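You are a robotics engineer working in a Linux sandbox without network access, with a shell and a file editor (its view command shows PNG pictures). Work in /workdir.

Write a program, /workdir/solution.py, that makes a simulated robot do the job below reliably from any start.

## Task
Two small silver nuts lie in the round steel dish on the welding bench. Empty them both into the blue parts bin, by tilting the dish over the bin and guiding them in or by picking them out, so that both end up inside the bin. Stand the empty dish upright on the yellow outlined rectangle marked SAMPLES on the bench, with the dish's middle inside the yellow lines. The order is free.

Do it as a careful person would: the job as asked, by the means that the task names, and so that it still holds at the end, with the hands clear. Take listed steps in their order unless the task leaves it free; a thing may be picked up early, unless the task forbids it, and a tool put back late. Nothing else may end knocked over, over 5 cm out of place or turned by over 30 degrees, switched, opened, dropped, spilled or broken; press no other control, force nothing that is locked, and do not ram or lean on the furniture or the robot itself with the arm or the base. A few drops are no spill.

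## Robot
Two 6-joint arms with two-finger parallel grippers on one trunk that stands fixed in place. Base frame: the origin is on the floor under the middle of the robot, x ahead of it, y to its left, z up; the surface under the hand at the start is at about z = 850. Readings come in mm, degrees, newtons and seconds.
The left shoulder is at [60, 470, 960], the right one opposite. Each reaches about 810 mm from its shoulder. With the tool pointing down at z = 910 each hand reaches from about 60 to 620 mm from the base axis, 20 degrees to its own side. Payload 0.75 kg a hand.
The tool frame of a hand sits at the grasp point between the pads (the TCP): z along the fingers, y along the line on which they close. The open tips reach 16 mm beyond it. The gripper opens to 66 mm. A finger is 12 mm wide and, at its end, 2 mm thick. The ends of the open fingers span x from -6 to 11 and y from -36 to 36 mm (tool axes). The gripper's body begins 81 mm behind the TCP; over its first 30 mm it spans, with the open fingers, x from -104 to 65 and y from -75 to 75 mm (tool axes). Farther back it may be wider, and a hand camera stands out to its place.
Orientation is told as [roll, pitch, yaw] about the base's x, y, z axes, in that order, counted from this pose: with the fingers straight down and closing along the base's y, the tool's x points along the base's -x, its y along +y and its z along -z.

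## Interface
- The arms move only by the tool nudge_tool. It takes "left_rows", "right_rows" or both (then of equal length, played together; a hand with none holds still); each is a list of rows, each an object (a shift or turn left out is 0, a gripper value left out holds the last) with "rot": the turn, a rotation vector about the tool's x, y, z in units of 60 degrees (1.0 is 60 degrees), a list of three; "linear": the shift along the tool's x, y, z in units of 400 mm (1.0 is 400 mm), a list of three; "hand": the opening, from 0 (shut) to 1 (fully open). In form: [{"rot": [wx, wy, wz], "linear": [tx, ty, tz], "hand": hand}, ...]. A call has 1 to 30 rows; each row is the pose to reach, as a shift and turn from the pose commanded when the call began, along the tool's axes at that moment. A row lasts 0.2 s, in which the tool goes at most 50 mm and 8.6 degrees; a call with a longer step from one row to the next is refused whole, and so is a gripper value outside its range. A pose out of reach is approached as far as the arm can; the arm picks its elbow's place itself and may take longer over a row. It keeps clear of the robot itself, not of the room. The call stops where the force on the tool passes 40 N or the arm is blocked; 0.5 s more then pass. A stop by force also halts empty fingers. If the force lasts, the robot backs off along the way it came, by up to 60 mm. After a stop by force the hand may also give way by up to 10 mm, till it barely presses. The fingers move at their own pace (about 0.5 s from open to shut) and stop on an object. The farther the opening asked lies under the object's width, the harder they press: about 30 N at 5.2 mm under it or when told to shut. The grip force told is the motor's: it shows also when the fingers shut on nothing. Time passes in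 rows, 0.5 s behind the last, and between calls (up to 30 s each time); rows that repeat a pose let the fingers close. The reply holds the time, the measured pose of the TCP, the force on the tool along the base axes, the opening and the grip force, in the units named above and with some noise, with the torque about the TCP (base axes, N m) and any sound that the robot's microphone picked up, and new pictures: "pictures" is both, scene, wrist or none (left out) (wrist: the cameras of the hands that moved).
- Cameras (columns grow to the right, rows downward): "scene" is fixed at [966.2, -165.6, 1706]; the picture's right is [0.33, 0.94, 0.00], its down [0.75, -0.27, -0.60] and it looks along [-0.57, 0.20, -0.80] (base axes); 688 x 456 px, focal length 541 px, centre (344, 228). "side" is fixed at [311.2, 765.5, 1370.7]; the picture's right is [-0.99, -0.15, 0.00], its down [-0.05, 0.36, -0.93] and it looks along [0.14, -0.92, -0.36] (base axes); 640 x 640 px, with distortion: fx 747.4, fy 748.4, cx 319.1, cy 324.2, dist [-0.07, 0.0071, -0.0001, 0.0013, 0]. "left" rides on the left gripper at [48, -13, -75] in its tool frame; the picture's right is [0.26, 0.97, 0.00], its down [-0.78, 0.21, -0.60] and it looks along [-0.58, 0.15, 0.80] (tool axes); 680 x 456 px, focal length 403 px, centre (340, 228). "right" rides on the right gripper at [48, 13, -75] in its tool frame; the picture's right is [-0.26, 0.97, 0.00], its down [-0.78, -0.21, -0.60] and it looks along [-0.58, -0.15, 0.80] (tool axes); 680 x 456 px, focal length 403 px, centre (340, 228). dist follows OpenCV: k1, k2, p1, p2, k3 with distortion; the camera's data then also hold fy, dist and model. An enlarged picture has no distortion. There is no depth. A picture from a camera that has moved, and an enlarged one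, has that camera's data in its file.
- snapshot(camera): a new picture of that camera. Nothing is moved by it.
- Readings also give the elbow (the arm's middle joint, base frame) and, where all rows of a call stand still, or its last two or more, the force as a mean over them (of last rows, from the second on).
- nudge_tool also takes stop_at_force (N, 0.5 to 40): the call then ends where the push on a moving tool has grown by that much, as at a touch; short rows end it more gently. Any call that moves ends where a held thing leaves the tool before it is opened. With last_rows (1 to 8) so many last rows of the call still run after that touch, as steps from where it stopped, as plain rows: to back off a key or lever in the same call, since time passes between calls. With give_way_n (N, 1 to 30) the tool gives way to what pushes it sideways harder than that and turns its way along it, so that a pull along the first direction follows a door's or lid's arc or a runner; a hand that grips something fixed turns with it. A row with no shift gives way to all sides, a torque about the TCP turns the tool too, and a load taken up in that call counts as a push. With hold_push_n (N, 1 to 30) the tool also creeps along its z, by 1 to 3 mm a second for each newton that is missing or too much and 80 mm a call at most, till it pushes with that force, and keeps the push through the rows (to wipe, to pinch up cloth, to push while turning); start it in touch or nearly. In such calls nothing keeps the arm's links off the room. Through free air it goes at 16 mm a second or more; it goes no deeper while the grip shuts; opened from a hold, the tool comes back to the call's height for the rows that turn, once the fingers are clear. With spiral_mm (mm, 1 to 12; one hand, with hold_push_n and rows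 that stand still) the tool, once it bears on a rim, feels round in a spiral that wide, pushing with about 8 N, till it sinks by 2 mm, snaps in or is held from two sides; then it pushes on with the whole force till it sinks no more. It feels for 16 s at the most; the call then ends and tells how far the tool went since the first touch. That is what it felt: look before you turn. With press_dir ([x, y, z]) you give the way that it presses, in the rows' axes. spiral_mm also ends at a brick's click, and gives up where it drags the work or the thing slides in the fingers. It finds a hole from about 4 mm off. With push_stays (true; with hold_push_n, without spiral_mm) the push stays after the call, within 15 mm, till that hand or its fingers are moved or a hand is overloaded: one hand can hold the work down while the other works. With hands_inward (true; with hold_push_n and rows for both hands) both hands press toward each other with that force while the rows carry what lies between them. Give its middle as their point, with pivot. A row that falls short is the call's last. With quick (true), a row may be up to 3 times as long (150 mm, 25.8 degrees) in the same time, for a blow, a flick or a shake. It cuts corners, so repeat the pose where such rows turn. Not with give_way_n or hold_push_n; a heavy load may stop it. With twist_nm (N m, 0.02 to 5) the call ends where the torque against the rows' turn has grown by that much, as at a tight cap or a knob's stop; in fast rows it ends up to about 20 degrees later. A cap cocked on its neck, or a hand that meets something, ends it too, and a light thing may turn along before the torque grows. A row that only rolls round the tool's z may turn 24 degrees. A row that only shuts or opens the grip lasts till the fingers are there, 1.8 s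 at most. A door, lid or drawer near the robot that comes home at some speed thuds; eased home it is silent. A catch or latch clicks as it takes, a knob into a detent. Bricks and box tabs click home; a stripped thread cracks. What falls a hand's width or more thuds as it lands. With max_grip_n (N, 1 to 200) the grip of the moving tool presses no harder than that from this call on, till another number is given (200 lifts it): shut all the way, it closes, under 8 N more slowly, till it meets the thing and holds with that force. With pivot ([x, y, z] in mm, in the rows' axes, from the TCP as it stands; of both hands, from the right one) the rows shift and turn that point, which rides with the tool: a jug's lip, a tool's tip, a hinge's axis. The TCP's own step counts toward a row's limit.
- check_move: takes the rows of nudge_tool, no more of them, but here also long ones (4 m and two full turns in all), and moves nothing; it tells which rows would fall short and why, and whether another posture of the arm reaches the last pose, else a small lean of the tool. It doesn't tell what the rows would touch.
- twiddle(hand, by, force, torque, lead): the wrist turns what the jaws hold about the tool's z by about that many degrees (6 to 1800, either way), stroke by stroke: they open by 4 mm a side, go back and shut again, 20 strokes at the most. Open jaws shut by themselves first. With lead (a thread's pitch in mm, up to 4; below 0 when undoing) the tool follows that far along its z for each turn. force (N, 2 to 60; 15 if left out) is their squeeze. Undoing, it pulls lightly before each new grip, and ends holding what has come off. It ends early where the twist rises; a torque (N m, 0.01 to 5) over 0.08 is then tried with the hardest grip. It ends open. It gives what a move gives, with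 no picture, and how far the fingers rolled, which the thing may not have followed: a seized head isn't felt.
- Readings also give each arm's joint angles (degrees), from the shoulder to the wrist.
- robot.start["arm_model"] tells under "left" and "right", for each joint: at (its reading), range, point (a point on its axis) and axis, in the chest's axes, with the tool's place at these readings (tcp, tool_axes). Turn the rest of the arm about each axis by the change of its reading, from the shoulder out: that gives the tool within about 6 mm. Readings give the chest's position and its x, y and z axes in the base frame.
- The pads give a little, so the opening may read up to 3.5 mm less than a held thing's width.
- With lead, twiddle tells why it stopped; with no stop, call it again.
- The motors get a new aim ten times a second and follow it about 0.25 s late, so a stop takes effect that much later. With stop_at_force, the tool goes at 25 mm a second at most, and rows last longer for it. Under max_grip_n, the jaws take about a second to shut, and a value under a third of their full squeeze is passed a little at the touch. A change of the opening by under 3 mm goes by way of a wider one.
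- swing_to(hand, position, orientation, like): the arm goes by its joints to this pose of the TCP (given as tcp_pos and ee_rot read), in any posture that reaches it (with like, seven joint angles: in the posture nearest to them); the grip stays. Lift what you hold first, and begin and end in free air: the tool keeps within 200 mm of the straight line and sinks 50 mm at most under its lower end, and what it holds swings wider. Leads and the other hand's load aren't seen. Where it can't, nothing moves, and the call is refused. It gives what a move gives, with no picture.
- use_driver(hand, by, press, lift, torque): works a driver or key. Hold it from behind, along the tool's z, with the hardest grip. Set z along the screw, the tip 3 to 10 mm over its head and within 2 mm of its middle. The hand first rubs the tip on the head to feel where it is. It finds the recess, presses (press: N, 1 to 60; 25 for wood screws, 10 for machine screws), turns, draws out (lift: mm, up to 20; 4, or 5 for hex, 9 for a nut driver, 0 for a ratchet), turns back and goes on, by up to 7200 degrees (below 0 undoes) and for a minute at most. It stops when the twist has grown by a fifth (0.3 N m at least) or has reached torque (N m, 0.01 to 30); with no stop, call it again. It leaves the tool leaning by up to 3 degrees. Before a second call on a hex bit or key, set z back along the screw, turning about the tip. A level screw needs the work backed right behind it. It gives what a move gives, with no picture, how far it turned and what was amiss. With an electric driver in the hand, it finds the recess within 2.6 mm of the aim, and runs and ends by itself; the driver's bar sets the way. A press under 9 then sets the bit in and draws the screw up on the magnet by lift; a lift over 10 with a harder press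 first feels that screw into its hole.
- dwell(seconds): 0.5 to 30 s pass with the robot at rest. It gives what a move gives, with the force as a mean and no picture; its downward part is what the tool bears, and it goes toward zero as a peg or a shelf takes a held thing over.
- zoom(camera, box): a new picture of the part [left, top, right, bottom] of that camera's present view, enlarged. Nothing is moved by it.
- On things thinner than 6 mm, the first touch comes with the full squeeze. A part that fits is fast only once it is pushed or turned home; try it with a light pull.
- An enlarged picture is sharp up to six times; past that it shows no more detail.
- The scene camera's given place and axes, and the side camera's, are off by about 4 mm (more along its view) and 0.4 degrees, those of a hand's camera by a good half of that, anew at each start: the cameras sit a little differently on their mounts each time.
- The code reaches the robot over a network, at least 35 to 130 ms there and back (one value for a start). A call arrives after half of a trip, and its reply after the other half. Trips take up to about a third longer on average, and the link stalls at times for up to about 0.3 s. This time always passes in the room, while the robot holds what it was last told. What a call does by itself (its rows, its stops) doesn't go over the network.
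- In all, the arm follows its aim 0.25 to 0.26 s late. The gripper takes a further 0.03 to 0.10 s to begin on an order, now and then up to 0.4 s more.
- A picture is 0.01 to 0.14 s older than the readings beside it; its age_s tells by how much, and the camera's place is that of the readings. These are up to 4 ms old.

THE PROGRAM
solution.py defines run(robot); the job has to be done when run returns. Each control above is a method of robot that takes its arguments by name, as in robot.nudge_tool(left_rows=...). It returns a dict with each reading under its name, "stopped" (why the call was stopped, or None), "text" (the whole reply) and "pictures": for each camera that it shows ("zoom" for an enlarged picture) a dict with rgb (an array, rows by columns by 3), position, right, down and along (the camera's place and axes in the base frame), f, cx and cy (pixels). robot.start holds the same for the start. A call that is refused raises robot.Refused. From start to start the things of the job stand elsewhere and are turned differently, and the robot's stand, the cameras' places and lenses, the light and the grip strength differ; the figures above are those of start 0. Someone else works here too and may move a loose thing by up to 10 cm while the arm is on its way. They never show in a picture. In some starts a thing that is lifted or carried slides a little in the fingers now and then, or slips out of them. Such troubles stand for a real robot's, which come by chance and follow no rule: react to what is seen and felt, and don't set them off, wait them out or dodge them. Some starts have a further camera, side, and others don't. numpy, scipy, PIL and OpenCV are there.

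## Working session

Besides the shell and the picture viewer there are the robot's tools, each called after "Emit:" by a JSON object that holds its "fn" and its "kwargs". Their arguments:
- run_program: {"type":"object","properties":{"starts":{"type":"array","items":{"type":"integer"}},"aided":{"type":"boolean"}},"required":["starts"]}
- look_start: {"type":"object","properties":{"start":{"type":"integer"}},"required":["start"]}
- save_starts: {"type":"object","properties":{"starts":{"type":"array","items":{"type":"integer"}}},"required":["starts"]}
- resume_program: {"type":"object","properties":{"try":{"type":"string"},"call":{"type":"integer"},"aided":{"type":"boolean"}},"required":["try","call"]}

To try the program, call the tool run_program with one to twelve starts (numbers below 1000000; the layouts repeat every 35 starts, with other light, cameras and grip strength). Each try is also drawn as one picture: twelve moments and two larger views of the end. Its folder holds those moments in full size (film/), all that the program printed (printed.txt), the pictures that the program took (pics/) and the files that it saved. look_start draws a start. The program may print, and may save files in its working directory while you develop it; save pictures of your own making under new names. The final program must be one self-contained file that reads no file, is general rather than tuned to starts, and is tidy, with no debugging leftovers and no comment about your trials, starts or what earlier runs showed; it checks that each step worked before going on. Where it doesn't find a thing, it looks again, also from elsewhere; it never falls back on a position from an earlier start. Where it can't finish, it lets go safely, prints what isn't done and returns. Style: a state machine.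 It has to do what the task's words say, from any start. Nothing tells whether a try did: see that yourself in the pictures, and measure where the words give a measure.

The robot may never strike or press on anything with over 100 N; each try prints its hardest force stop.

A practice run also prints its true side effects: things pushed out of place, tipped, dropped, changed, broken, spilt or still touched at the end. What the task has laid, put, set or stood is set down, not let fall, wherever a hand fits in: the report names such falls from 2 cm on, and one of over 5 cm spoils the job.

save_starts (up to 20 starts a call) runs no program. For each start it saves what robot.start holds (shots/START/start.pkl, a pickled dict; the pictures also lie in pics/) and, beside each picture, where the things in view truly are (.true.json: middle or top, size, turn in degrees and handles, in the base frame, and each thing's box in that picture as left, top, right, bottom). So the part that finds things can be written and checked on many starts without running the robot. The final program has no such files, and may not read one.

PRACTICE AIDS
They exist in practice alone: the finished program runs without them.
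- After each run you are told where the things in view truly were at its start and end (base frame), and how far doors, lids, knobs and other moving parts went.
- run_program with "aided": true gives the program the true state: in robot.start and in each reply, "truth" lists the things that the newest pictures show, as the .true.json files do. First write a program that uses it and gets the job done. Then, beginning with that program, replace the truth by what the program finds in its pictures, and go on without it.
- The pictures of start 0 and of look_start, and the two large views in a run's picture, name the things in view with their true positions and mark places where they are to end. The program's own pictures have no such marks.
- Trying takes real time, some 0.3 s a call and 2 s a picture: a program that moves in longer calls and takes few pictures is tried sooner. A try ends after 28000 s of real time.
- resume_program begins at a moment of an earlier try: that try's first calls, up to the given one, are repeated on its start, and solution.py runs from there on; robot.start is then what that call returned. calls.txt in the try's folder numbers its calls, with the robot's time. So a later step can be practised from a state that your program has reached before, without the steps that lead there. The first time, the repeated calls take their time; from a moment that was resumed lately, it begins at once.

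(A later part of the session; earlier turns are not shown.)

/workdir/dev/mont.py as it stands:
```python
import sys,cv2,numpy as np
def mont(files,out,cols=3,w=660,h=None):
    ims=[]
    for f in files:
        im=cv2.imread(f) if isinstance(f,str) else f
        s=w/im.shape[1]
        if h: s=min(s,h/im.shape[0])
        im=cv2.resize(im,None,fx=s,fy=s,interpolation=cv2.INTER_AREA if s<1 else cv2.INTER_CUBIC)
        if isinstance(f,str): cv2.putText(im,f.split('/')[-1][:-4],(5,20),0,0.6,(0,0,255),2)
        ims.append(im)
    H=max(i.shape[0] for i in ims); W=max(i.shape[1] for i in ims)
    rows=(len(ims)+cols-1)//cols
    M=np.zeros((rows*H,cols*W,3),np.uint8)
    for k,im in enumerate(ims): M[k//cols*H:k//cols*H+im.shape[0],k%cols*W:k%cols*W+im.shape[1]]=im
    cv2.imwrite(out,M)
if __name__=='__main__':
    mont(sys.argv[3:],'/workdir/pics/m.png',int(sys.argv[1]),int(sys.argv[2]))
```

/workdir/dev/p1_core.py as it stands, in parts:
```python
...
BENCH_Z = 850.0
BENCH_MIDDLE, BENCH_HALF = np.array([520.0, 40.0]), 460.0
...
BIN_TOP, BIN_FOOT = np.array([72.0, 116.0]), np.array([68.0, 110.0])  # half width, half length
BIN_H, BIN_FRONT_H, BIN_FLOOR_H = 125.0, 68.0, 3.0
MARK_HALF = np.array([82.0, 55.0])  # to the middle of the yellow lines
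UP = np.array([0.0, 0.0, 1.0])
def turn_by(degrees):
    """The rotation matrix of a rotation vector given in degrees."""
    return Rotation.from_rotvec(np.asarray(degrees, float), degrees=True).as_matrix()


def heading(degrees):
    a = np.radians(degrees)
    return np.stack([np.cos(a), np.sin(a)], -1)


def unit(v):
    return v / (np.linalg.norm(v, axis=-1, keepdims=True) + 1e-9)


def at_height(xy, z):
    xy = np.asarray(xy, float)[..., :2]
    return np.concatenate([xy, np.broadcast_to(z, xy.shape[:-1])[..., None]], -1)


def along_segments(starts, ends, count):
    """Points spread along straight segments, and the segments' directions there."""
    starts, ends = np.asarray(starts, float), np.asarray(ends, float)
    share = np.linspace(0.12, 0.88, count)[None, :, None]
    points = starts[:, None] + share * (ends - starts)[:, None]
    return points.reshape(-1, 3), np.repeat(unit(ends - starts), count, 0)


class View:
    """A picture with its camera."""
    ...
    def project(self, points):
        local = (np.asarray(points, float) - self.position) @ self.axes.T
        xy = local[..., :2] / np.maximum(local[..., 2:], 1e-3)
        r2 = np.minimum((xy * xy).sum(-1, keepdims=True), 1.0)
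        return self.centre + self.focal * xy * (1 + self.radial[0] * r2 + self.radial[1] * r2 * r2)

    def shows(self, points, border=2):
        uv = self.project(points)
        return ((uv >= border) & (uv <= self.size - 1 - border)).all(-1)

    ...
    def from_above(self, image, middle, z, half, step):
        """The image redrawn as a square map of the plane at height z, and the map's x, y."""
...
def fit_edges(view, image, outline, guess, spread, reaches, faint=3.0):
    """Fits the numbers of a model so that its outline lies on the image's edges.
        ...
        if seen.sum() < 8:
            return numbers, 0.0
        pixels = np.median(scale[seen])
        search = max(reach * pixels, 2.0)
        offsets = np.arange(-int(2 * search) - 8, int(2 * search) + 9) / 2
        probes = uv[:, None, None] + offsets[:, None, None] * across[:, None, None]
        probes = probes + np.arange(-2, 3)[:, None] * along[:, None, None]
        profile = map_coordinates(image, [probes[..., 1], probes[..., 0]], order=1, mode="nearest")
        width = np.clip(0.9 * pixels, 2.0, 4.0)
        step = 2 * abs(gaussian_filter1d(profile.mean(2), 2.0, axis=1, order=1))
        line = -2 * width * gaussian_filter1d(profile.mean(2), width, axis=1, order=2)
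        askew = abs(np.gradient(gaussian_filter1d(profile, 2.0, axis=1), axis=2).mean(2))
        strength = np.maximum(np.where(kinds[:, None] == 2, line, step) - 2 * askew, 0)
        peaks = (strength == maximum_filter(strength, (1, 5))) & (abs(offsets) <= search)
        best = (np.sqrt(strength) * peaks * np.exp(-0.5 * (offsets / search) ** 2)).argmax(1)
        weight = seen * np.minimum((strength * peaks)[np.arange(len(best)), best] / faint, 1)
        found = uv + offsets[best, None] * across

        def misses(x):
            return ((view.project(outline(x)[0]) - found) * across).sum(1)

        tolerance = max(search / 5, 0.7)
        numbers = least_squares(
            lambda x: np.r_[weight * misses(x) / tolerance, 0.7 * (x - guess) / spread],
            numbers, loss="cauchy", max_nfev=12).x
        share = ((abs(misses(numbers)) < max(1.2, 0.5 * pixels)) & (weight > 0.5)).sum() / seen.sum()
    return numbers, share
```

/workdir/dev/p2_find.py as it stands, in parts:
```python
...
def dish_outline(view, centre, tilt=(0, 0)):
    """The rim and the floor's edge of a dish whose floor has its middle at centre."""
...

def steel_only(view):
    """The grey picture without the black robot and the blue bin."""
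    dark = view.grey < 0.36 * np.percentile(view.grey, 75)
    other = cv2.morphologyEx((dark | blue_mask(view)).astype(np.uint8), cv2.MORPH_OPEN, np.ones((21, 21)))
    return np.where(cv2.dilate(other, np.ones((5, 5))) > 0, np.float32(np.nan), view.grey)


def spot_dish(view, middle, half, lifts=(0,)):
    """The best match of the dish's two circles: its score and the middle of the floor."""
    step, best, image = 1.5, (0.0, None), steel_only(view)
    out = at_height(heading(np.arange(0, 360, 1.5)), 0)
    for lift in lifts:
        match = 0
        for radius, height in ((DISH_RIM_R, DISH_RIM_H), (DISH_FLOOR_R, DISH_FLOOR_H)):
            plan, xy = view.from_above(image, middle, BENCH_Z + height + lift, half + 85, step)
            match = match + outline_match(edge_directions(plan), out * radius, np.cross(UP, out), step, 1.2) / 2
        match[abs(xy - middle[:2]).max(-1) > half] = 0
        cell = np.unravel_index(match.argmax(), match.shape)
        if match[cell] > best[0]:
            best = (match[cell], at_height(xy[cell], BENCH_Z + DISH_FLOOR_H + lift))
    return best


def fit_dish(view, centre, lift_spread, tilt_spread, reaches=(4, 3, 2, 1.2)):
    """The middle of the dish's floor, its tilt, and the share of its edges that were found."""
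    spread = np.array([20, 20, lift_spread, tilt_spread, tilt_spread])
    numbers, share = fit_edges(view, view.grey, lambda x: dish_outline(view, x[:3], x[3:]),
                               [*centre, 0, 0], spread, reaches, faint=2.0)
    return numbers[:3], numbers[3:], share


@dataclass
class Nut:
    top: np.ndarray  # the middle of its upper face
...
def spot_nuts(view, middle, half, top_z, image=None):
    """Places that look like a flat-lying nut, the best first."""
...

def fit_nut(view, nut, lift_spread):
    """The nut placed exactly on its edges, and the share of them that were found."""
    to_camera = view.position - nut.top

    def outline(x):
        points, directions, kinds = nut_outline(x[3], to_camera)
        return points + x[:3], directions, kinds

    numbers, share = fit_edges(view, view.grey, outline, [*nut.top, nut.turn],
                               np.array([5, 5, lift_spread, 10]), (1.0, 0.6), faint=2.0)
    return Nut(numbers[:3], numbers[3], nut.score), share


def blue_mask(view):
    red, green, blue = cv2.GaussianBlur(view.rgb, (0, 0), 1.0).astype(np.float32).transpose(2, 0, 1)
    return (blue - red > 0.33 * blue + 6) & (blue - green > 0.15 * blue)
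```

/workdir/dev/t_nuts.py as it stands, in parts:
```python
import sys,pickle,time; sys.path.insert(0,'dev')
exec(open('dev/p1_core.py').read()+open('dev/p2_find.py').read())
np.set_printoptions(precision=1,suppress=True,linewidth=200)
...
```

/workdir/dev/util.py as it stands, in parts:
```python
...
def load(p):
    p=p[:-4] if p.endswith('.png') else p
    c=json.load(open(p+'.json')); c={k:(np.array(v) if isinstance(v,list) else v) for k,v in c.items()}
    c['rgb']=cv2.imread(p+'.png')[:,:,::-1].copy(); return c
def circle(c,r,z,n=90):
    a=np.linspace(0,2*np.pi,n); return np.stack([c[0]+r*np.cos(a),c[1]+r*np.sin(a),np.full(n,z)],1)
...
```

```bash
cd /workdir; python3 - <<'E'
s=open('dev/p1_core.py').read()
s=s.replace('''        width = np.clip(0.9 * pixels, 2.0, 4.0)
''','''        seen &= np.isfinite(profile).all((1, 2))
        profile = np.nan_to_num(profile)
        width = np.clip(0.9 * pixels, 2.0, 4.0)
''').replace("(weight > 0.5)).sum() / seen.sum()","(weight > 0.5)).sum() / max(seen.sum(), 0.5 * (kinds > 0).sum())")
open('dev/p1_core.py','w').write(s)
s=open('dev/p2_find.py').read()
a=s.index('def fit_dish'); b=s.index('@dataclass\nclass Nut')
s=s[:a]+'''def fit_dish(view, centre, lift_spread, tilt_spread):
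    """The middle of the dish's floor, its tilt, and the share of its edges that were found."""
    image, best = steel_only(view), (centre, np.zeros(2), 0.0)
    spread = np.array([20, 20, lift_spread, tilt_spread, tilt_spread])
    for tilt in [(0, 0), *(tilt_spread * heading(np.arange(0, 360, 60)))]:
        numbers, share = fit_edges(view, image, lambda x: dish_outline(view, x[:3], x[3:]),
                                   [*centre, *tilt], spread, (4, 3, 2, 1.2), faint=2.0)
        if share > best[2]:
            best = (numbers[:3], numbers[3:], share)
        if share > 0.85:
            break
    return best


'''+s[b:]
s=s.replace("def fit_nut(view, nut, lift_spread):","def fit_nut(view, nut):").replace("np.array([5, 5, lift_spread, 10])","np.array([5, 5, 0.01, 10])")
open('dev/p2_find.py','w').write(s)
E
cat > dev/p4_arm.py <<'E'


# ---------------------------------------------------------------- the arms
# A pose is six numbers: the TCP's x, y, z, a lean about the base's x and y, and a yaw.

TOOL_DOWN = np.diag([-1.0, 1.0, -1.0])
FINGERTIPS = np.array([3.0, 0.0, 16.0])  # the point between the fingers' ends, in the tool's axes
FULL_OPENING = 66.0
WRIST_TO_TCP, WRIST_REACH = 200.0, 592.0


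class Blocked(Exception):
    """A move was stopped on its way."""


class Slipped(Exception):
    """The held thing has left the fingers."""


def rotation_of(pose):
    pose = np.asarray(pose, float)
    return turn_by(at_height(pose[..., 3:5], 0)) @ turn_by(pose[..., 5:] * UP) @ TOOL_DOWN


def pose_of(position, rotation, near_yaw):
    axis = np.cross(UP, -rotation[:, 2])
    lean = unit(axis) * np.degrees(np.arctan2(np.linalg.norm(axis), -rotation[2, 2]))
    upright = turn_by(-lean) @ rotation @ TOOL_DOWN
    yaw = np.degrees(np.arctan2(upright[1, 0], upright[0, 0]))
    return np.r_[position, lean[:2], near_yaw + (yaw - near_yaw + 180) % 360 - 180]


def tips_at(point, lean, yaw):
    """The pose that puts the fingertips at a point."""
    pose = np.r_[point, lean, yaw]
    pose[:3] -= rotation_of(pose) @ FINGERTIPS
    return pose


def tips_of(pose):
    return pose[..., :3] + rotation_of(pose) @ FINGERTIPS


def raised(pose, mm):
    return pose + np.array([0, 0, mm, 0, 0, 0])


def backed_off(pose, mm):
    """The pose drawn back along the fingers."""
    return np.r_[pose[:3] - mm * rotation_of(pose)[:, 2], pose[3:]]


def finger_outline(opening):
    """The edges of the two fingers' ends as the hand's camera sees them, in the tool's axes."""
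    y = opening / 2
    starts = np.array([[-1.8, y, 16], [8.0, y + 2, 16], [-1.8, y, 16]])
    ends = np.array([[8.0, y, 16], [10.8, y + 8.2, 2], [-6.7, y + 1.3, 2]])
    mirror = np.array([1, -1, 1])
    return along_segments(np.vstack([starts, starts * mirror]), np.vstack([ends, ends * mirror]), 10)


class Arm:
    """One arm. Poses are true ones: the readings plus the error that its camera has shown."""

    def __init__(self, robot, side):
        self.robot, self.side, self.reply = robot, side, robot.start
        model = robot.start["arm_model"][side]
        self.shoulder = np.array(robot.start["chest position"]) + model["point"][1]
        self.aim = np.zeros(6)
        self.aim = self.reading()
        self.error = np.zeros(6)
        self.mount_shift = None

    def reading(self):
        rotation = Rotation.from_euler("xyz", self.reply[self.side + "_ee_rot"], degrees=True).as_matrix()
        return pose_of(self.reply[self.side + "_tcp_pos"], rotation @ TOOL_DOWN, self.aim[5])

    @property
    def pose(self):
        return self.reading() + self.error

    @property
    def goal(self):
        return self.aim + self.error

    @property
    def lag(self):
        """How far the soft joints have left the tool from its aim."""
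        return self.reading() - self.aim

    @property
    def opening(self):
        return self.reply[self.side + "_opening"]

    def stretch(self, pose):
        """The distance from the shoulder to the wrist at a true pose."""
        pose = np.asarray(pose) - self.error
        return np.linalg.norm(pose[..., :3] - WRIST_TO_TCP * rotation_of(pose)[..., 2] - self.shoulder, axis=-1)

    def facing(self, point):
        """The heading from the shoulder to a point."""
        dx, dy = np.asarray(point)[:2] - self.shoulder[:2]
        return np.degrees(np.arctan2(dy, dx))

    def within_reach(self, pose, reach=WRIST_REACH):
        """The pose, leant toward the shoulder about the fingertips as far as the reach needs."""
        tips, lean = tips_of(pose), heading(self.facing(pose) - 90)
        for degrees in range(0, 60):
            leant = tips_at(tips, pose[3:5] + degrees * lean, pose[5])
            if self.stretch(leant) <= reach:
                return leant
        raise Blocked("the place is out of reach")

    def move(self, *poses, opening=None, speed=150.0, picture=False, **options):
        """Goes through the poses, easing into each, and leaning where the reach needs it."""
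        path, last = [], self.goal
        for pose in poses:
            change = pose - last
            seconds = max(np.linalg.norm(change[:3]) / speed, np.linalg.norm(change[3:]) / 25, 0.4)
            count = int(np.ceil(seconds / 0.2))
            share = np.arange(1, count + 1) / count
            path += [last + s * s * (3 - 2 * s) * change for s in share]
            last = pose
        path = [self.within_reach(pose, WRIST_REACH + 6) - self.error for pose in path]
        path.append(path[-1])
        while path:
            part, path = path[:30], path[30:]
            self.send(part, opening, pictures="wrist" if picture and not path else "none", **options)

    def grip(self, opening):
        self.send([self.aim] * 3, opening)

    def send(self, aims, opening, **options):
        start = rotation_of(self.aim)
        rows = [{"linear": (start.T @ (aim[:3] - self.aim[:3]) / 400).tolist(),
                 "rot": (Rotation.from_matrix(start.T @ rotation_of(aim)).as_rotvec(degrees=True) / 60).tolist()}
                for aim in aims]
        if opening is not None:
            rows[0]["hand"] = min(opening / FULL_OPENING, 1.0)
        self.reply = self.robot.nudge_tool(**{self.side + "_rows": rows}, **options)
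        self.aim = aims[-1]
        LOG(self)
        if self.reply["stopped"]:
            self.aim = self.reading()
            raise Blocked(self.reply["stopped"])

    def look(self):
        """The hand camera's picture, placed where the hand truly is."""
        pictures = self.reply.get("pictures") or {}
        if self.side not in pictures:
            pictures = self.robot.snapshot(camera=self.side)["pictures"]
        view, read, true = View(pictures[self.side]), self.reading(), self.pose
        view.position = rotation_of(read).T @ (view.position - read[:3])
        view.axes = view.axes @ rotation_of(read)
        if self.mount_shift is None:
            self.find_mount(view)
        if self.mount_shift is not None:
            view.position = view.position + self.mount_shift
        view.position = true[:3] + rotation_of(true) @ view.position
        view.axes = view.axes @ rotation_of(true).T
        return view

    def find_mount(self, view):
        """Measures on the fingers' ends how the camera sits on its mount (view in the tool's axes)."""
        points, directions = finger_outline(self.opening)
        shift, share = fit_edges(view, 60 * np.log(view.grey + 20),
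                                 lambda x: (points - x, directions, np.ones(len(points))),
                                 np.zeros(3), np.full(3, 3.0), (6, 4, 2, 1))
        if share > 0.8:
            self.mount_shift = shift
E
cat > dev/log.py <<'E'


import pickle, os
np.set_printoptions(precision=1, suppress=True, linewidth=200)
_f = open('trace.txt', 'w')
def P(*a): print(*a, file=_f, flush=True)
def LOG(a):
    r = a.reply
    extra = [l for l in r['text'].split('\n') if not l.startswith(('time', 'left_', 'right_', 'chest', 'left joints', 'right joints'))]
    P('  %s t=%.1f aim' % (a.side[0], r['time']), a.aim, 'lag', a.lag, 'F', np.round(r[a.side + '_wrist_force']).astype(int), 'op', a.opening, r[a.side + '_gripper_force'], *extra)
_n = [0]
def KEEP(tag, view, **kw):
    _n[0] += 1
    d = dict(view.__dict__); d.pop('grey'); d['rgb'] = cv2.imencode('.png', d['rgb'])[1]
    pickle.dump((d, kw), open('v%02d_%s.pkl' % (_n[0], tag), 'wb'))
def truth(reply, name):
    T = reply['truth']
    T = T['things'] if isinstance(T, dict) and 'things' in T else T
    if isinstance(T, dict): T = [t for v in T.values() for t in (v['things'] if isinstance(v, dict) else v)]
    return [np.array(t.get('centre', t.get('top'))) for t in T if name in t['name']]
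E
cat > dev/x1.py <<'E'

def look_dish(arm, guess, yaw, lean=(0,0)):
    pose = np.r_[guess[:2], 1005, lean, yaw]; pose[:2] -= 55*heading(yaw)
    pose = arm.within_reach(pose)
    arm.move(raised(pose, 30), pose, opening=66, picture=True)
    v = arm.look(); sc, c = spot_dish(v, guess, 40, range(-12, 13, 4)); c, tilt, sh = fit_dish(v, c, 10, 3)
    P('dish', c, tilt, '%.2f %.2f' % (sc, sh), 'mount', arm.mount_shift)
    T = turn_by([*-tilt, 0]); p = arm.pose
    c2 = T@(c-p[:3])+p[:3]; arm.error[3:5] -= tilt; arm.error[2] += 864-c2[2]; c2[2] = 864
    P('error', arm.error, 'dish', c2)
    return arm.look(), c2
def run(robot):
    L, R = Arm(robot, 'left'), Arm(robot, 'right')
    L.look(); R.look()
    dish = truth(robot.start, 'dish')[0]; bn = truth(robot.start, 'bin')[0]; mark = truth(robot.start, 'yellow')[0]
    R.move(np.array([280, -350, 1100, 0, 0, 0.]))
    for k in range(2):
        v, c = look_dish(L, dish, -90)
        nut = spot_nuts(v, c, 55, 872)[0]; nut, q = fit_nut(v, nut); P('nut', nut, q)
        yaw = -90+(nut.turn+30) % 60-30
        L.move(tips_at(at_height(nut.top, 864+25)-L.lag[:3]*[0,0,0], (0, 0), yaw), opening=36, speed=80, picture=True)
        v = L.look(); nut, q = fit_nut(v, spot_nuts(v, nut.top, 12, 872)[0]); P('nut', nut, q, 'tips', tips_of(L.pose)); KEEP('hover', v)
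        for h in (14, 6, 0, -3):
            want = tips_at(at_height(nut.top, 864+h), (0, 0), yaw)
            lag = L.lag if h >= 0 else lag
            L.move(want-lag, speed=25, picture=h == -3); P('tips-want', h, tips_of(L.pose)-tips_of(want))
        L.grip(0); L.look()
        L.move(L.within_reach(raised(L.goal, 170)), picture=True)
        lean = np.array([-8, -22.])
        over = L.within_reach(tips_at([bn[0], bn[1]+40, 1020], lean, -180))
        L.move(L.within_reach(np.r_[L.goal[:5], -180])); L.move(over, picture=True); KEEP('bin', L.look())
        L.move(L.within_reach(tips_at([bn[0], bn[1]+40, 850+(90, 70)[k]], lean, -180)), speed=50, picture=True); KEEP('bin', L.look()); P('tips', tips_of(L.pose))
        L.grip(34)
        L.move(over, picture=True)
    L.move(np.array([330, 350, 1100, 0, 0, -100.]))
    az = R.facing(dish); yaw = az-90
    v, c = look_dish(R, dish, yaw, 15*heading(az-90))
    def grasp(c, az): return tips_at(at_height(c[:2]-65.5*heading(az), 864+6), 22*heading(az-90), az-90)
    g = grasp(c, az)
    R.move(backed_off(g, 50), opening=36, speed=80); R.move(backed_off(g, 20)-R.lag, speed=30); R.move(g-R.lag, speed=30, picture=True); P('tips', tips_of(R.pose)-tips_of(g))
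    R.grip(0); R.look(); robot.zoom(camera='side', box=[150, 280, 450, 580])
    R.move(raised(R.goal, 45), speed=30, picture=True); P('tips', tips_of(R.pose)-tips_of(g)); robot.zoom(camera='side', box=[150, 280, 450, 580])
    z = R.goal[2]; az2 = R.facing(mark); g2 = grasp(mark, az2)
    mid = grasp(np.array([c[0]-10, mark[1]]), (az+az2)/2); mid[2] = z
    R.move(mid, np.r_[g2[:2], z, g2[3:]], speed=100, picture=True); P('tips', tips_of(R.pose)-tips_of(g2))
    for dz in (25, 15, 5, -3, -10):
        R.move(raised(g2, dz), speed=25); P('tips', tips_of(R.pose)-tips_of(g2))
    R.grip(36); R.move(backed_off(R.goal, 70), speed=60); R.move(raised(R.goal, 80))
E
cat dev/p1_core.py dev/p2_find.py dev/log.py dev/p4_arm.py dev/x1.py > solution.py
```

```text
(no output)
```

Emit:
{"fn": "run_program", "kwargs": {"starts": [16], "aided": true}}

```text
start 16: the program ran to its end; ended at 100 s after 48 calls; force stops 0; side effects: none; picture: runs/005_start16/film.png
truly, at the start (base frame, mm): M10 nut middle [390.0, 130.0, 868.0], turned -90.0 degrees; parts bin middle [570.0, 150.0, 912.0], turned 0.0 degrees; M10 nut middle [390.0, 85.0, 868.0], turned -90.0 degrees; steel parts dish middle [390.0, 110.0, 871.0], turned -90.0 degrees; yellow marked square top [530.0, -110.0, 850.0], turned -90.0 degrees
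truly, at the end (base frame, mm): M10 nut middle [588.0, 174.0, 858.0], turned -65.0 degrees; parts bin middle [570.0, 150.0, 912.0], turned 0.0 degrees; M10 nut middle [607.0, 200.0, 858.0], turned -8.0 degrees; steel parts dish middle [530.0, -105.0, 871.0], turned -113.0 degrees; yellow marked square top [530.0, -110.0, 850.0], turned -90.0 degrees; scouring pad middle [660.0, -160.0, 856.0], turned -2.0 degrees; aluminium offcut middle [765.0, -165.0, 870.0], turned -91.0 degrees; marker pen middle [575.0, 375.0, 859.0], turned -88.0 degrees; pliers middle [687.0, 50.0, 858.0], turned -96.0 degrees; aluminium offcut middle [795.0, -95.0, 870.0], turned -85.0 degrees; aluminium offcut middle [795.0, -30.0, 870.0], turned -83.0 degrees; new contact tip middle [790.0, 35.0, 854.0], turned -8.0 degrees; tape measure middle [870.0, -150.0, 883.0], turned -70.0 degrees; gas nozzle middle [860.0, -60.0, 882.0], turned -90.0 degrees; new contact tip middle [790.0, 70.0, 854.0], turned 3.0 degrees
```

```bash
cd /workdir; cut -c1-230 runs/005_start16/trace.txt
```

```text
  r t=2.9 aim [ 280. -350. 1100.    0.    0.    0.] lag [-0.6  0.5 -1.4  0.3  0.4 -0. ] F [9 7 8] op 66.0 0.1
  l t=8.0 aim [ 390.  165. 1005.    0.    0.  -90.] lag [-0.5 -1.8  4.9 -0.5 -0.3  0.3] F [ 2 -3  7] op 66.0 0.1
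dish [386.1 108.9 865.5] [-0.3  0.7] 0.51 0.88 mount [-0.7 -0.9  1. ]
error [ 0.   0.  -1.2  0.3 -0.7  0. ] dish [387.9 109.6 864. ]
nut Nut(top=array([387.6,  84.6, 872. ]), turn=np.float64(0.21329661545620415), score=np.float32(0.7562333)) 0.9017857142857143
  l t=10.9 aim [387.6  81.6 906.2  -0.3   0.7 -89.8] lag [-0.5  2.9  2.5  0.2  0.3 -0.2] F [-12  15  -1] op 36.0 0.0
nut Nut(top=array([388.8,  85.8, 872. ]), turn=np.float64(-2.123452305928839), score=np.float32(0.6699885)) 0.7166666666666667 tips [387.   87.5 891.5]
  l t=12.4 aim [389.4  79.8 892.7  -0.4   0.4 -89.6] lag [ 1.6 -0.5  5.9 -0.5 -0.  -0. ] F [ 2 -1  4] op 36.0 0.0
tips-want 14 [ 2.2 -3.6  3.4]
  l t=13.9 aim [387.2  83.3 881.3   0.2   0.7 -89.8] lag [ 1.3 -1.   5.  -0.6 -0.   0.1] F [ 4 -3  5] op 36.0 0.1
tips-want 6 [-0.3 -0.5 -0.9]
  l t=15.1 aim [387.5  83.8 876.2   0.3   0.7 -89.8] lag [ 0.6 -1.7  6.4 -0.7 -0.1  0.2] F [ 4 -4  5] op 36.0 0.2
tips-want 0 [-0.7 -0.7  1.4]
  l t=16.4 aim [387.5  83.8 873.2   0.3   0.7 -89.8] lag [ 0.7 -1.7  6.9 -0.7 -0.1  0.2] F [-2  2  6] op 36.0 0.2
tips-want -3 [-0.6 -0.7  1.9]
  l t=17.8 aim [387.5  83.8 873.2   0.3   0.7 -89.8] lag [-0.5 -2.3  6.8 -0.7 -0.   0. ] F [-2  2  6] op 16.2 32.6
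  l t=20.0 aim [ 387.5   83.8 1043.2    0.3    0.7  -89.8] lag [-0.  -1.3 -3.4 -0.   0.5 -0.2] F [-14  17 -11] op 16.2 33.0
  l t=24.7 aim [ 387.5   83.8 1043.2    0.3    0.7 -180. ] lag [ 0.1 -0.7 -3.3  0.2  0.6 -0. ] F [-12  12  -9] op 16.2 33.4
  l t=26.9 aim [ 561.2  192.1 1034.8   -8.3  -21.3 -180. ] lag [  0.3  -3.6 -16.3   0.5   1.8  -0.1] F [ 22 -15   6] op 16.2 33.0
  l t=29.4 aim [ 561.2  192.1  954.8   -8.3  -21.3 -180. ] lag [ 0.3 -2.4 -2.  -0.5  0.5 -0.1] F [ 9 -6  5] op 16.2 32.9
tips [570.1 187.5 938. ]
  l t=31.8 aim [ 561.2  192.1  954.8   -8.3  -21.3 -180. ] lag [-0.1 -2.6 -2.4 -0.5  0.6  0. ] F [-2  1 -1] op 34.2 0.0
  l t=33.2 aim [ 561.2  192.1 1034.8   -8.3  -21.3 -180. ] lag [ -0.2  -1.9 -17.8   0.3   1.7   0.1] F [-7  4 -9] op 34.2 0.1
  l t=38.2 aim [ 390.   165.  1006.2   -0.3    0.7  -90. ] lag [  1.2   0.2 -10.6   0.8   1.1  -0.2] F [ 16 -14   4] op 66.0 0.1
dish [388.2 109.4 864.1] [-0.1  0. ] 0.53 0.89 mount [-0.7 -0.9  1. ]
error [ 0.   0.  -1.1  0.4 -0.8  0. ] dish [388.3 109.8 864. ]
nut Nut(top=array([388.2, 129.8, 872. ]), turn=np.float64(1.4436055962044496), score=np.float32(0.6715801)) 0.7857142857142857
  l t=40.8 aim [388.3 126.8 906.1  -0.4   0.8 -88.6] lag [ 1.9 -0.1  5.6 -0.5 -0.3  0.1] F [ 2 -2  6] op 36.0 0.2
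nut Nut(top=array([388.6, 130.7, 872. ]), turn=np.float64(3.354992149092521), score=np.float32(0.5885968)) 0.7142857142857143 tips [390.2 129.6 894.6]
  l t=42.6 aim [386.7 127.9 889.5   0.1   1.  -88.6] lag [ 1.7 -0.7  5.3 -0.7 -0.3  0.2] F [ 4 -2  5] op 36.0 0.1
tips-want 14 [-0.3 -0.6 -0.3]
  l t=43.8 aim [387.  128.4 881.8   0.3   1.  -88.8] lag [ 1.8 -1.3  5.3 -0.9 -0.3  0.2] F [ 2 -3  6] op 36.0 0.1
tips-want 6 [ 0.2 -0.7 -0. ]
  l t=45.0 aim [386.8 129.1 875.9   0.5   1.1 -88.7] lag [ 1.6 -1.8  5.3 -0.7 -0.1  0.1] F [ 1 -1  4] op 36.0 0.1
tips-want 0 [-0.3 -0.4  0.1]
  l t=46.3 aim [386.8 129.1 872.9   0.5   1.1 -88.7] lag [ 1.7 -1.8  7.3 -0.7 -0.1  0.1] F [ 2 -1  9] op 35.9 0.1
tips-want -3 [-0.2 -0.4  2.1]
  l t=47.8 aim [386.8 129.1 872.9   0.5   1.1 -88.7] lag [ 2.5 -1.7  6.9 -0.7 -0.3  0. ] F [ 4 -2  9] op 16.2 33.3
  l t=49.9 aim [ 386.8  129.1 1042.9    0.5    1.1  -88.7] lag [  0.8  -0.7 -12.8   0.8   1.2  -0.1] F [-5  5 -8] op 16.2 33.1
  l t=54.6 aim [ 386.8  129.1 1042.9    0.5    1.1 -180. ] lag [ 1.5 -0.6 -9.   0.7  0.9  0.1] F [-3  4 -6] op 16.2 32.8
  l t=56.8 aim [ 561.2  192.1 1034.7   -8.4  -21.2 -180. ] lag [-5.1  0.  -1.8 -0.3  0.8 -0. ] F [-19  10  -7] op 16.2 32.6
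  l t=59.7 aim [ 561.2  192.1  934.7   -8.4  -21.2 -180. ] lag [-0.2 -2.7  4.5 -0.9  0.1 -0.3] F [ 3 -3  7] op 16.2 33.0
tips [569.7 187.1 924.5]
  l t=61.6 aim [ 561.2  192.1  934.7   -8.4  -21.2 -180. ] lag [-0.1 -2.4  4.3 -0.8  0.1 -0.4] F [1 0 1] op 34.2 0.0
  l t=63.3 aim [ 561.2  192.1 1034.7   -8.4  -21.2 -180. ] lag [  0.3  -1.7 -16.6   0.4   1.8   0.2] F [-5  2 -8] op 34.2 0.0
  l t=67.7 aim [ 330.   350.  1101.1   -0.4    0.8 -100. ] lag [ 3.8 -0.8 -3.3 -0.6  0.5 -0.5] F [12 -5  6] op 34.2 0.1
  r t=72.3 aim [ 340.2  132.8 1002.7   30.3  -15.4  -29.6] lag [ 0.5  0.3 -6.2 -0.6  0.1  0. ] F [ 9 17  6] op 66.0 0.0
dish [394.8 104.9 862.8] [-1.2 -0.9] 0.44 0.71 mount [ 0.7 -0.2  0.5]
error [0.  0.  2.6 1.2 0.9 0. ] dish [392.8 107.7 864. ]
  r t=75.7 aim [350.8  27.8 928.6  17.9 -11.7 -29.6] lag [ -1.5   0.8 -15.   -1.2   0.9  -0.1] F [ 8 15 -4] op 36.0 0.0
  r t=77.1 aim [357.9  36.8 915.8  19.1 -12.6 -29.5] lag [-2.5 -1.3  2.9 -0.3  0.2 -0.1] F [ -8 -16  -1] op 36.0 0.1
  r t=79.4 aim [362.5  45.4 879.3  18.2 -11.9 -29.6] lag [-1.3  0.2  3.7  0.2  0.   0. ] F [-11 -18  -1] op 36.0 0.0
tips [1.2 1.6 0.8]
  r t=80.8 aim [362.5  45.4 879.3  18.2 -11.9 -29.6] lag [-1.6 -0.1  1.6 -0.1  0.2 -0. ] F [ -9 -15   0] op 3.6 33.3
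  r t=83.5 aim [362.5  45.4 924.3  18.2 -11.9 -29.6] lag [ -3.3  -4.3 -28.4  -2.7   1.7  -0. ] F [  0  -1 -12] op 3.6 33.0
tips [-1.3 -3.6 13.4]
  r t=88.2 aim [ 475.1 -155.9  924.3   12.2  -18.3  -52.5] lag [-4.6 -0.7 -1.2  0.1  0.7  0.1] F [-14 -10  -5] op 3.6 33.0
tips [-4.8 -0.7 40.8]
  r t=89.9 aim [ 475.1 -155.9  907.2   12.2  -18.3  -52.5] lag [-2.3  0.9  2.2  0.3  0.4  0. ] F [2 2 4] op 3.6 32.9
tips [-2.4  0.9 27.2]
  r t=91.1 aim [ 475.1 -155.9  897.2   12.2  -18.3  -52.5] lag [-1.9  1.   2.7  0.2  0.2 -0.1] F [2 1 3] op 3.6 32.8
tips [-1.9  1.  17.7]
  r t=92.3 aim [ 475.1 -155.9  887.2   12.2  -18.3  -52.5] lag [-1.5  1.3  2.2  0.2  0.3 -0.1] F [2 2 4] op 3.6 32.9
tips [-1.6  1.3  7.2]
  r t=93.6 aim [ 475.1 -155.9  879.2   12.2  -18.3  -52.5] lag [-1.7  1.   2.5  0.2  0.2 -0.1] F [2 1 4] op 3.6 34.1
tips [-1.7  1.  -0.5]
  r t=94.8 aim [ 475.1 -155.9  872.2   12.2  -18.3  -52.5] lag [-0.1  2.2  9.5  0.5 -0.2 -0. ] F [-1 -2 10] op 3.6 32.9
tips [-0.   2.3 -0.5]
  r t=96.3 aim [ 475.1 -155.9  872.2   12.2  -18.3  -52.5] lag [-0.3  2.2  6.3  0.5  0.1 -0.1] F [ 0 -1  5] op 35.5 0.0
  r t=98.3 aim [ 454.3 -171.8  937.1   12.2  -18.3  -52.5] lag [-0.4  2.3 -9.6 -0.4  1.2 -0.2] F [12 10 -3] op 35.5 0.0
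  r t=99.7 aim [ 454.3 -171.8 1017.1   12.2  -18.3  -52.5] lag [ -1.1   1.4 -14.9  -0.8   1.7  -0.1] F [-1  2 -8] op 35.5 0.0
```

View /workdir/runs/005_start16/film.png

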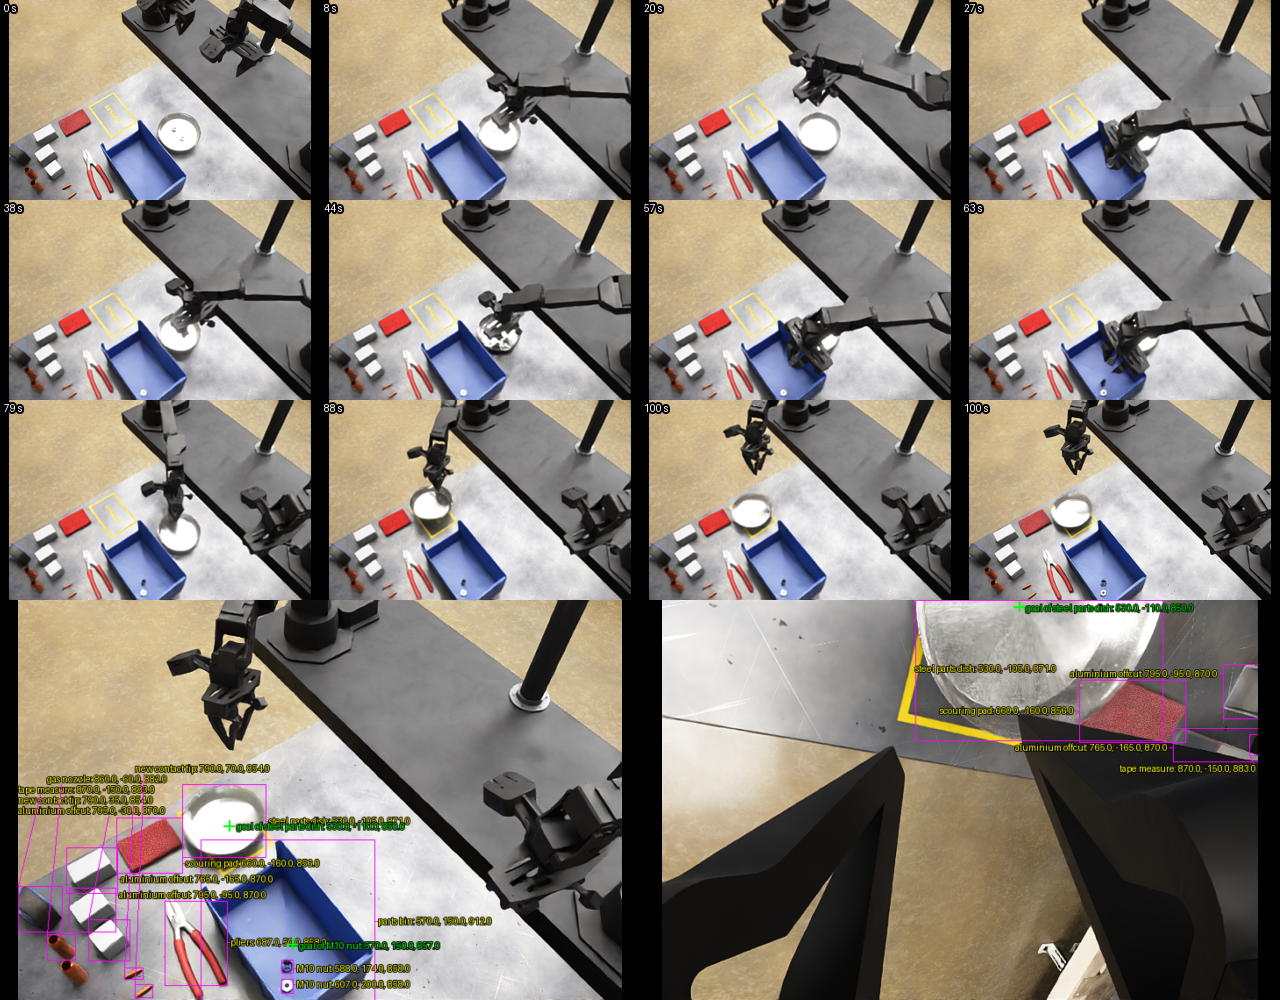

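```bash
cd /workdir; python3 - <<'E'
s=open('dev/p1_core.py').read()
s=s.replace("BIN_H, BIN_FRONT_H, BIN_FLOOR_H = 125.0, 68.0, 3.0","BIN_H, BIN_FRONT_H, BIN_FLOOR_H = 125.0, 68.0, 4.0")
open('dev/p1_core.py','w').write(s)
s=open('dev/p2_find.py').read()
a=s.index('def blue_mask'); s=s[:a].rstrip()+'\n'
a=s.index('def steel_only'); b=s.index('def spot_dish')
s=s[:a]+'''def blueness(view):
    """Above zero on the bin's blue, below zero on the bench."""
    red, green, blue = view.rgb.astype(np.float32).transpose(2, 0, 1)
    return 100 * np.minimum(0.7 * blue - red - 5, 2 * (0.87 * blue - green)) / (blue + 20)


def wide_patches(mask, width):
    """The mask without what is narrower than that, and with a small border."""
    mask = cv2.morphologyEx(mask.astype(np.uint8), cv2.MORPH_OPEN, np.ones((width, width)))
    return cv2.dilate(mask, np.ones((5, 5))) > 0


def black_mask(view):
    """Where the robot's black parts hide the bench."""
    brightest = cv2.GaussianBlur(view.rgb, (0, 0), 1.5).max(2)
    return (brightest < 0.36 * np.percentile(brightest, 85)) & (blueness(view) < 0)


def steel_only(view):
    """The grey picture without the robot and the bin."""
    return np.where(wide_patches(black_mask(view) | (blueness(view) > 0), 21), np.float32(np.nan), view.grey)


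'''+s[b:]
open('dev/p2_find.py','w').write(s)
E
cat > dev/p3_bin.py <<'E'


# ---------------------------------------------------------------- seeing the bin and the mark

@dataclass
class Place:
    """Where a thing stands on the bench."""
    middle: np.ndarray
    turn: float

    def to_base(self, points):
        return np.asarray(points, float) @ turn_by(self.turn * UP).T + at_height(self.middle, BENCH_Z)

    def to_own(self, points):
        return (np.asarray(points, float) - at_height(self.middle, BENCH_Z)) @ turn_by(self.turn * UP)


def bin_corners(height):
    """The bin's outer corners at a height, in its own frame; the first two are at its low front."""
    half = BIN_FOOT + (BIN_TOP - BIN_FOOT) * height / BIN_H
    return at_height(half * [[-1, -1], [1, -1], [1, 1], [-1, 1]], height)


FOOT, LIP, TOP = bin_corners(0), bin_corners(BIN_FRONT_H), bin_corners(BIN_H)
BIN_FACES = np.array([FOOT, [FOOT[0], FOOT[1], LIP[1], LIP[0]]]
                     + [[FOOT[i], FOOT[i - 3], TOP[i - 3], TOP[i]] for i in (1, 2, 3)])
BIN_EDGES = np.array([[LIP[0], LIP[1]]] + [[TOP[i], TOP[i - 3]] for i in (1, 2, 3)]
                     + [[FOOT[i], FOOT[i - 3]] for i in range(4)] + [[FOOT[i], TOP[i]] for i in (2, 3)])


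def bin_silhouette(view, place, shrink=1):
    mask = np.zeros(view.size[::-1] // shrink, np.uint8)
    faces = (view.project(place.to_base(BIN_FACES)) + 0.5) / shrink - 0.5
    for face in np.rint(np.clip(faces, -3000, 3000) * 16).astype(np.int32):
        cv2.fillConvexPoly(mask, face, 1, shift=4)
    return mask


def spot_bin(view, hint=None):
    """The bin's place that best explains the picture's blue, and how well it does, up to 1."""
    shrink = 3
    blue, hidden = blueness(view) > 0, wide_patches(black_mask(view), 5)
    worth = np.where(blue, 1, np.where(hidden, 0, -0.7)).astype(np.float32)
    worth = cv2.resize(worth, tuple(int(n) for n in view.size // shrink), interpolation=cv2.INTER_AREA)

    def loss(x):
        return -float((worth * bin_silhouette(view, Place(x[:2], x[2]), shrink)).sum())

    if hint is None:
        plan, xy = view.from_above(blue.astype(np.float32), BENCH_MIDDLE, BENCH_Z + BIN_H / 2, BENCH_HALF, 5)
        dense = cv2.blur(np.nan_to_num(plan), (31, 31))
        middle = xy[np.unravel_index(cv2.GaussianBlur(dense, (0, 0), 5).argmax(), dense.shape)]
        guesses = [[*middle, turn] for turn in range(0, 360, 45)]
    else:
        around = [[*hint.middle + 60 * heading(angle), hint.turn] for angle in range(0, 360, 45)]
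        guesses = [[*hint.middle, hint.turn], min(around, key=loss)]
    simplex = np.vstack([np.zeros(3), np.diag([20, 20, 12])])
    fits = [minimize(loss, guess, method="Nelder-Mead", options={
        "initial_simplex": guess + simplex, "xatol": 0.5, "fatol": 2}) for guess in guesses]
    best = min(fits, key=lambda fit: fit.fun)
    if hint is not None and fits[0].fun < 0.97 * best.fun:
        best = fits[0]
    place = Place(best.x[:2], best.x[2])
    inside = bin_silhouette(view, place) > 0
    near = cv2.dilate(inside.astype(np.uint8), np.ones((41, 41))) > 0
    return place, (blue & inside).sum() / max((near & blue | inside & ~hidden).sum(), 0.4 * inside.sum(), 1)


def fit_bin(view, place, lift_spread, tilt_spread):
    """The bin fitted to its outline: its place, its seeming lift and tilt, and the share of edges found."""
    points, directions = along_segments(BIN_EDGES[:, 0], BIN_EDGES[:, 1], 24)
    solid = cv2.erode(bin_silhouette(view, place), np.ones((7, 7)))
    uv = np.clip(np.rint(view.project(place.to_base(points))).astype(int), 0, view.size - 1)
    kinds = (1 - solid[uv[:, 1], uv[:, 0]].astype(int)) * view.shows(place.to_base(points))

    def outline(x):
        rotation = turn_by([x[4], x[5], 0]) @ turn_by(x[3] * UP)
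        return (points - BIN_H * UP) @ rotation.T + x[:3], directions @ rotation.T, kinds

    image = np.clip(blueness(view), -25, 25) * 3
    image[wide_patches(black_mask(view), 15)] = np.nan
    spread = np.array([20, 20, lift_spread, 10, tilt_spread, tilt_spread])
    guess = [*place.middle, BENCH_Z + BIN_H, place.turn, 0, 0]
    x, share = fit_edges(view, image, outline, guess, spread, (10, 6, 3, 2))
    return Place(x[:2], x[3]), x[2] - guess[2], x[4:], share


def spot_mark(view):
    """The yellow rectangle's place (its x is the long way) and the share of its lines that show."""
    step = 2.0
    red, green, blue = view.rgb.astype(np.float32).transpose(2, 0, 1)
    yellow = 100 * (np.minimum(red, 1.1 * green) - blue) / (green + 30)
    plan, xy = view.from_above(yellow, BENCH_MIDDLE, BENCH_Z, BENCH_HALF, step)
    lines = np.clip((cv2.morphologyEx(np.nan_to_num(plan), cv2.MORPH_TOPHAT, np.ones((9, 9))) - 2) / 8, 0, 1)
    corners = at_height(MARK_HALF * [[-1, -1], [1, -1], [1, 1], [-1, 1]], 0)
    outline = along_segments(corners, np.roll(corners, 1, 0), 30)[0]
    best = (None, 0.0)
    for turn in range(0, 180, 3):
        kernel = np.zeros((121, 121), np.float32)
        for scale, weight in ((1, 1), (0.8, -0.5), (1.2, -0.5)):
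            cells = np.rint(60 + scale * outline @ turn_by(turn * UP).T / step).astype(int)
            np.add.at(kernel, (cells[:, 1], cells[:, 0]), weight / len(outline))
        match = cv2.GaussianBlur(cv2.filter2D(lines, -1, kernel, borderType=cv2.BORDER_CONSTANT), (0, 0), 0.7)
        cell = np.unravel_index(match.argmax(), match.shape)
        if match[cell] > best[1]:
            best = (Place(xy[cell], float(turn)), match[cell])
    return best
E
cat > dev/lib.py <<'E'
import sys,pickle,time,json,glob
for _n in ('p1_core','p2_find','p3_bin'): exec(open(f'/workdir/dev/{_n}.py').read())
np.set_printoptions(precision=1,suppress=True,linewidth=200)
from mont import mont
def true_of(s):
    T={}
    for f in glob.glob(f'/workdir/shots/{s}/pics/*.true.json'):
        for t in json.load(open(f))['things']: T[t['name'].split()[-1]]=np.array(t.get('centre',t.get('top')))
    return T
def kept(f):
    d,kw=pickle.load(open(f,'rb')); v=View.__new__(View); v.__dict__.update(d); v.rgb=cv2.imdecode(d['rgb'],1); v.grey=v.rgb.mean(2,dtype=np.float32); v.kw=kw; return v
def dots(im,v,P,col=(0,0,255)):
    for q in v.project(P): cv2.circle(im,tuple(np.clip(np.rint(q*16),-1e6,1e6).astype(int)),16,col,-1,cv2.LINE_AA,4)
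E
cat > dev/t_scene.py <<'E'
from lib import *
rows={}
for cam in sys.argv[1:]:
  A=[]
  for s in range(40):
    d=pickle.load(open(f'/workdir/shots/{s}/start.pkl','rb')); v=View(d['pictures'][cam]); T=true_of(s); t=time.time()
    b,q=spot_bin(v); b2,l,ti,sh=fit_bin(v,b,2,.2); m,mq=spot_mark(v); sc,c=spot_dish(v,BENCH_MIDDLE,BENCH_HALF-85); c2,_,ds=fit_dish(v,c,2,.2)
    r=np.r_[b.middle-T['bin'][:2],(b.turn+180)%360-180,q*100,b2.middle-T['bin'][:2],(b2.turn+180)%360-180,sh*100,m.middle-T['square'][:2],m.turn,mq*100,c2[:2]-T['dish'][:2],sc*100,ds*100,time.time()-t]; A.append(r)
    if abs(r[[4,5,8,9,12,13]]).max()>16 or abs(r[6])>3: print(cam,s,r)
  A=np.array(A); print('   bin spot x y turn q | fit x y turn share | mark x y turn q | dish x y sc share | t'); print('min',A.min(0)); print('med',np.median(A,0)); print('max',A.max(0))
  print('rel bin-dish',np.std(A[:,4:6]-A[:,12:14],0),np.mean(A[:,4:6]-A[:,12:14],0))
E
cd dev; time python3 t_scene.py scene
```

```text
scene 6 [ -4.9  -3.3   0.8  98.1  -1.8  -5.5   0.4 100.   -4.    0.   90.   97.8 -21.6  -0.3  35.7  78.6   1.3]
scene 7 [ 0.4 10.2  0.  95.8 -8.2 25.1  0.7 95.3  0.   8.  90.  92.3 -1.5  7.3 73.8 78.3  1.1]
scene 8 [ -1.   -8.9   1.2  94.5  -1.8  -9.1  -0.  100.   -2.   -4.   90.   98.9 -17.6   2.   54.2  75.5   1.2]
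scene 13 [ -2.8   3.2   1.1  95.    0.1  -2.9  -0.5 100.   -4.    6.   90.   99.3 -18.2  12.8  50.4  82.6   1.2]
scene 17 [  2.8  -2.6   0.5  95.6   4.8 -18.8  -0.1  91.7   4.   -4.   90.   99.4  10.5 -10.   78.6  65.4   1.5]
scene 20 [-4.5 -0.3  0.  92.6 -0.4  3.3 -0.6 98.4 -8.  -2.  90.  94.4 17.6 16.3 37.8 89.8  1.2]
scene 26 [ -5.1  -5.2  -0.6  94.6 -12.7  23.9  -0.1  92.8  -6.  -16.   90.   88.1  -7.7  -8.8  79.   77.4   1.7]
scene 28 [13.5 -1.6  0.4 91.1 13.1 -0.4 -0.1 98.6 14.   2.  90.  92.8 21.2  3.8 34.  83.3  1.7]
scene 30 [ -1.6   8.3  -0.2  95.7   5.3   1.6  -0.5 100.   -4.    8.   90.   99.4 -19.9  18.9  40.5  76.9   1.7]
scene 34 [ 5.5  2.8  0.5 95.9 12.8  7.4 -1.1 97.3  2.   2.  90.  96.5 25.8 16.7 37.4 83.6  1.4]
scene 36 [ -3.2 -16.1   0.8  95.5   6.2  -2.8  -0.3  98.7  -2.  -16.   90.   92.4 -18.9 -33.4  43.4  75.7   1.4]
   bin spot x y turn q | fit x y turn share | mark x y turn q | dish x y sc share | t
min [ -5.7 -16.1  -0.8  42.4 -12.7 -18.8  -2.   77.8  -8.  -16.   90.   82.7 -21.6 -33.4  34.   62.7   0.9]
med [ 1.3  0.4  0.2 95.4  0.5 -1.8 -0.1 97.   0.   0.  90.  98.1 -0.6  1.7 54.  78.4  1.3]
max [ 13.5  10.2   1.6  98.8  13.1  25.1   1.4 100.   14.   10.   90.   99.6  25.8  18.9  82.5  94.2   1.9]
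rel bin-dish [10.7 12.4] [ 2.4 -1.9]
real	0m56.296s
user	0m54.712s
sys	0m1.850s
```

```bash
cd /workdir/dev; python3 - <<'E'
s=open('p1_core.py').read()
a=s.index("        tolerance = max(search / 5"); b=s.index("        share = ((abs(misses")
s=s[:a]+'''        def residuals(x):
            off = misses(x) / max(search / 5, 0.7)
            softened = np.sign(off) * np.sqrt(np.log1p(off * off))
            return np.r_[weight * softened * np.sqrt(100 / len(off)), (x - guess) / spread]

        numbers = least_squares(residuals, numbers, x_scale=np.minimum(spread, 1), max_nfev=12).x
'''+s[b:]
open('p1_core.py','w').write(s)
E
cat > t_bindims.py <<'E'
from lib import *
M=[]
for s in range(0,40):
  for cam in ('side','scene'):
    d=pickle.load(open(f'/workdir/shots/{s}/start.pkl','rb')); v=View(d['pictures'][cam]); T=true_of(s)
    b,q=spot_bin(v,Place(T['bin'][:2],0.))
    pts,dirs=along_segments(BIN_EDGES[:,0],BIN_EDGES[:,1],24)
    solid=cv2.erode(bin_silhouette(v,b),np.ones((7,7))); uv=np.clip(np.rint(v.project(b.to_base(pts))).astype(int),0,v.size-1); kinds=1-solid[uv[:,1],uv[:,0]].astype(int)
    def outline(x):
        tx,ty,fx,fy,fh,ly,H=x[3:]
        sg=np.array([[-1,-1],[1,-1],[1,1],[-1,1]]); F=at_height(sg*[fx,fy],0); Tt=at_height(sg*[tx,ty],H); L=at_height(sg*[70,ly],fh)
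        E=np.array([[L[0],L[1]]]+[[Tt[i],Tt[i-3]] for i in(1,2,3)]+[[F[i],F[i-3]] for i in range(4)]+[[F[i],Tt[i]] for i in(2,3)])
        p,dd=along_segments(E[:,0],E[:,1],24); return Place(x[:2],x[2]).to_base(p),dd,kinds
    im=np.clip(blueness(v),-25,25)*3
    M.append((v,im,outline,b,T,cam))
m=np.array([72,116,68,110,68,113,125.])
for it in range(3):
    X=np.array([np.r_[x-np.r_[T['bin'][:2],np.zeros(8)],q] for v,im,o,b,T,cam in M for x,q in [fit_edges(v,im,o,[*b.middle,b.turn,*m],np.r_[20,20,5,2,2,2,2,2,2,.01],(6,3,2))]])
    m=X[:,3:10].mean(0); print(X[::2].mean(0),X[1::2].mean(0),X[:,-1].mean())
E
python3 t_bindims.py
```

```text
[ -2.    1.4  -0.2  71.7 116.3  69.2 110.2  68.2 113.5 125.    0.8] [  1.    0.4   0.1  73.1 116.8  69.3 110.1  68.2 113.9 125.    0.9] 0.8600610498000874
[ -1.6   1.4  -0.1  72.2 116.6  70.3 110.3  68.2 113.9 125.    0.8] [  0.7   0.2   0.1  72.9 117.1  70.  110.2  68.2 114.3 125.    0.9] 0.8598548318477844
[ -1.7   1.2  -0.1  72.2 116.8  71.  110.4  68.  114.2 125.    0.8] [  0.4   0.    0.   72.6 117.3  70.4 110.3  68.1 114.5 125.    0.9] 0.8620477137247391
```

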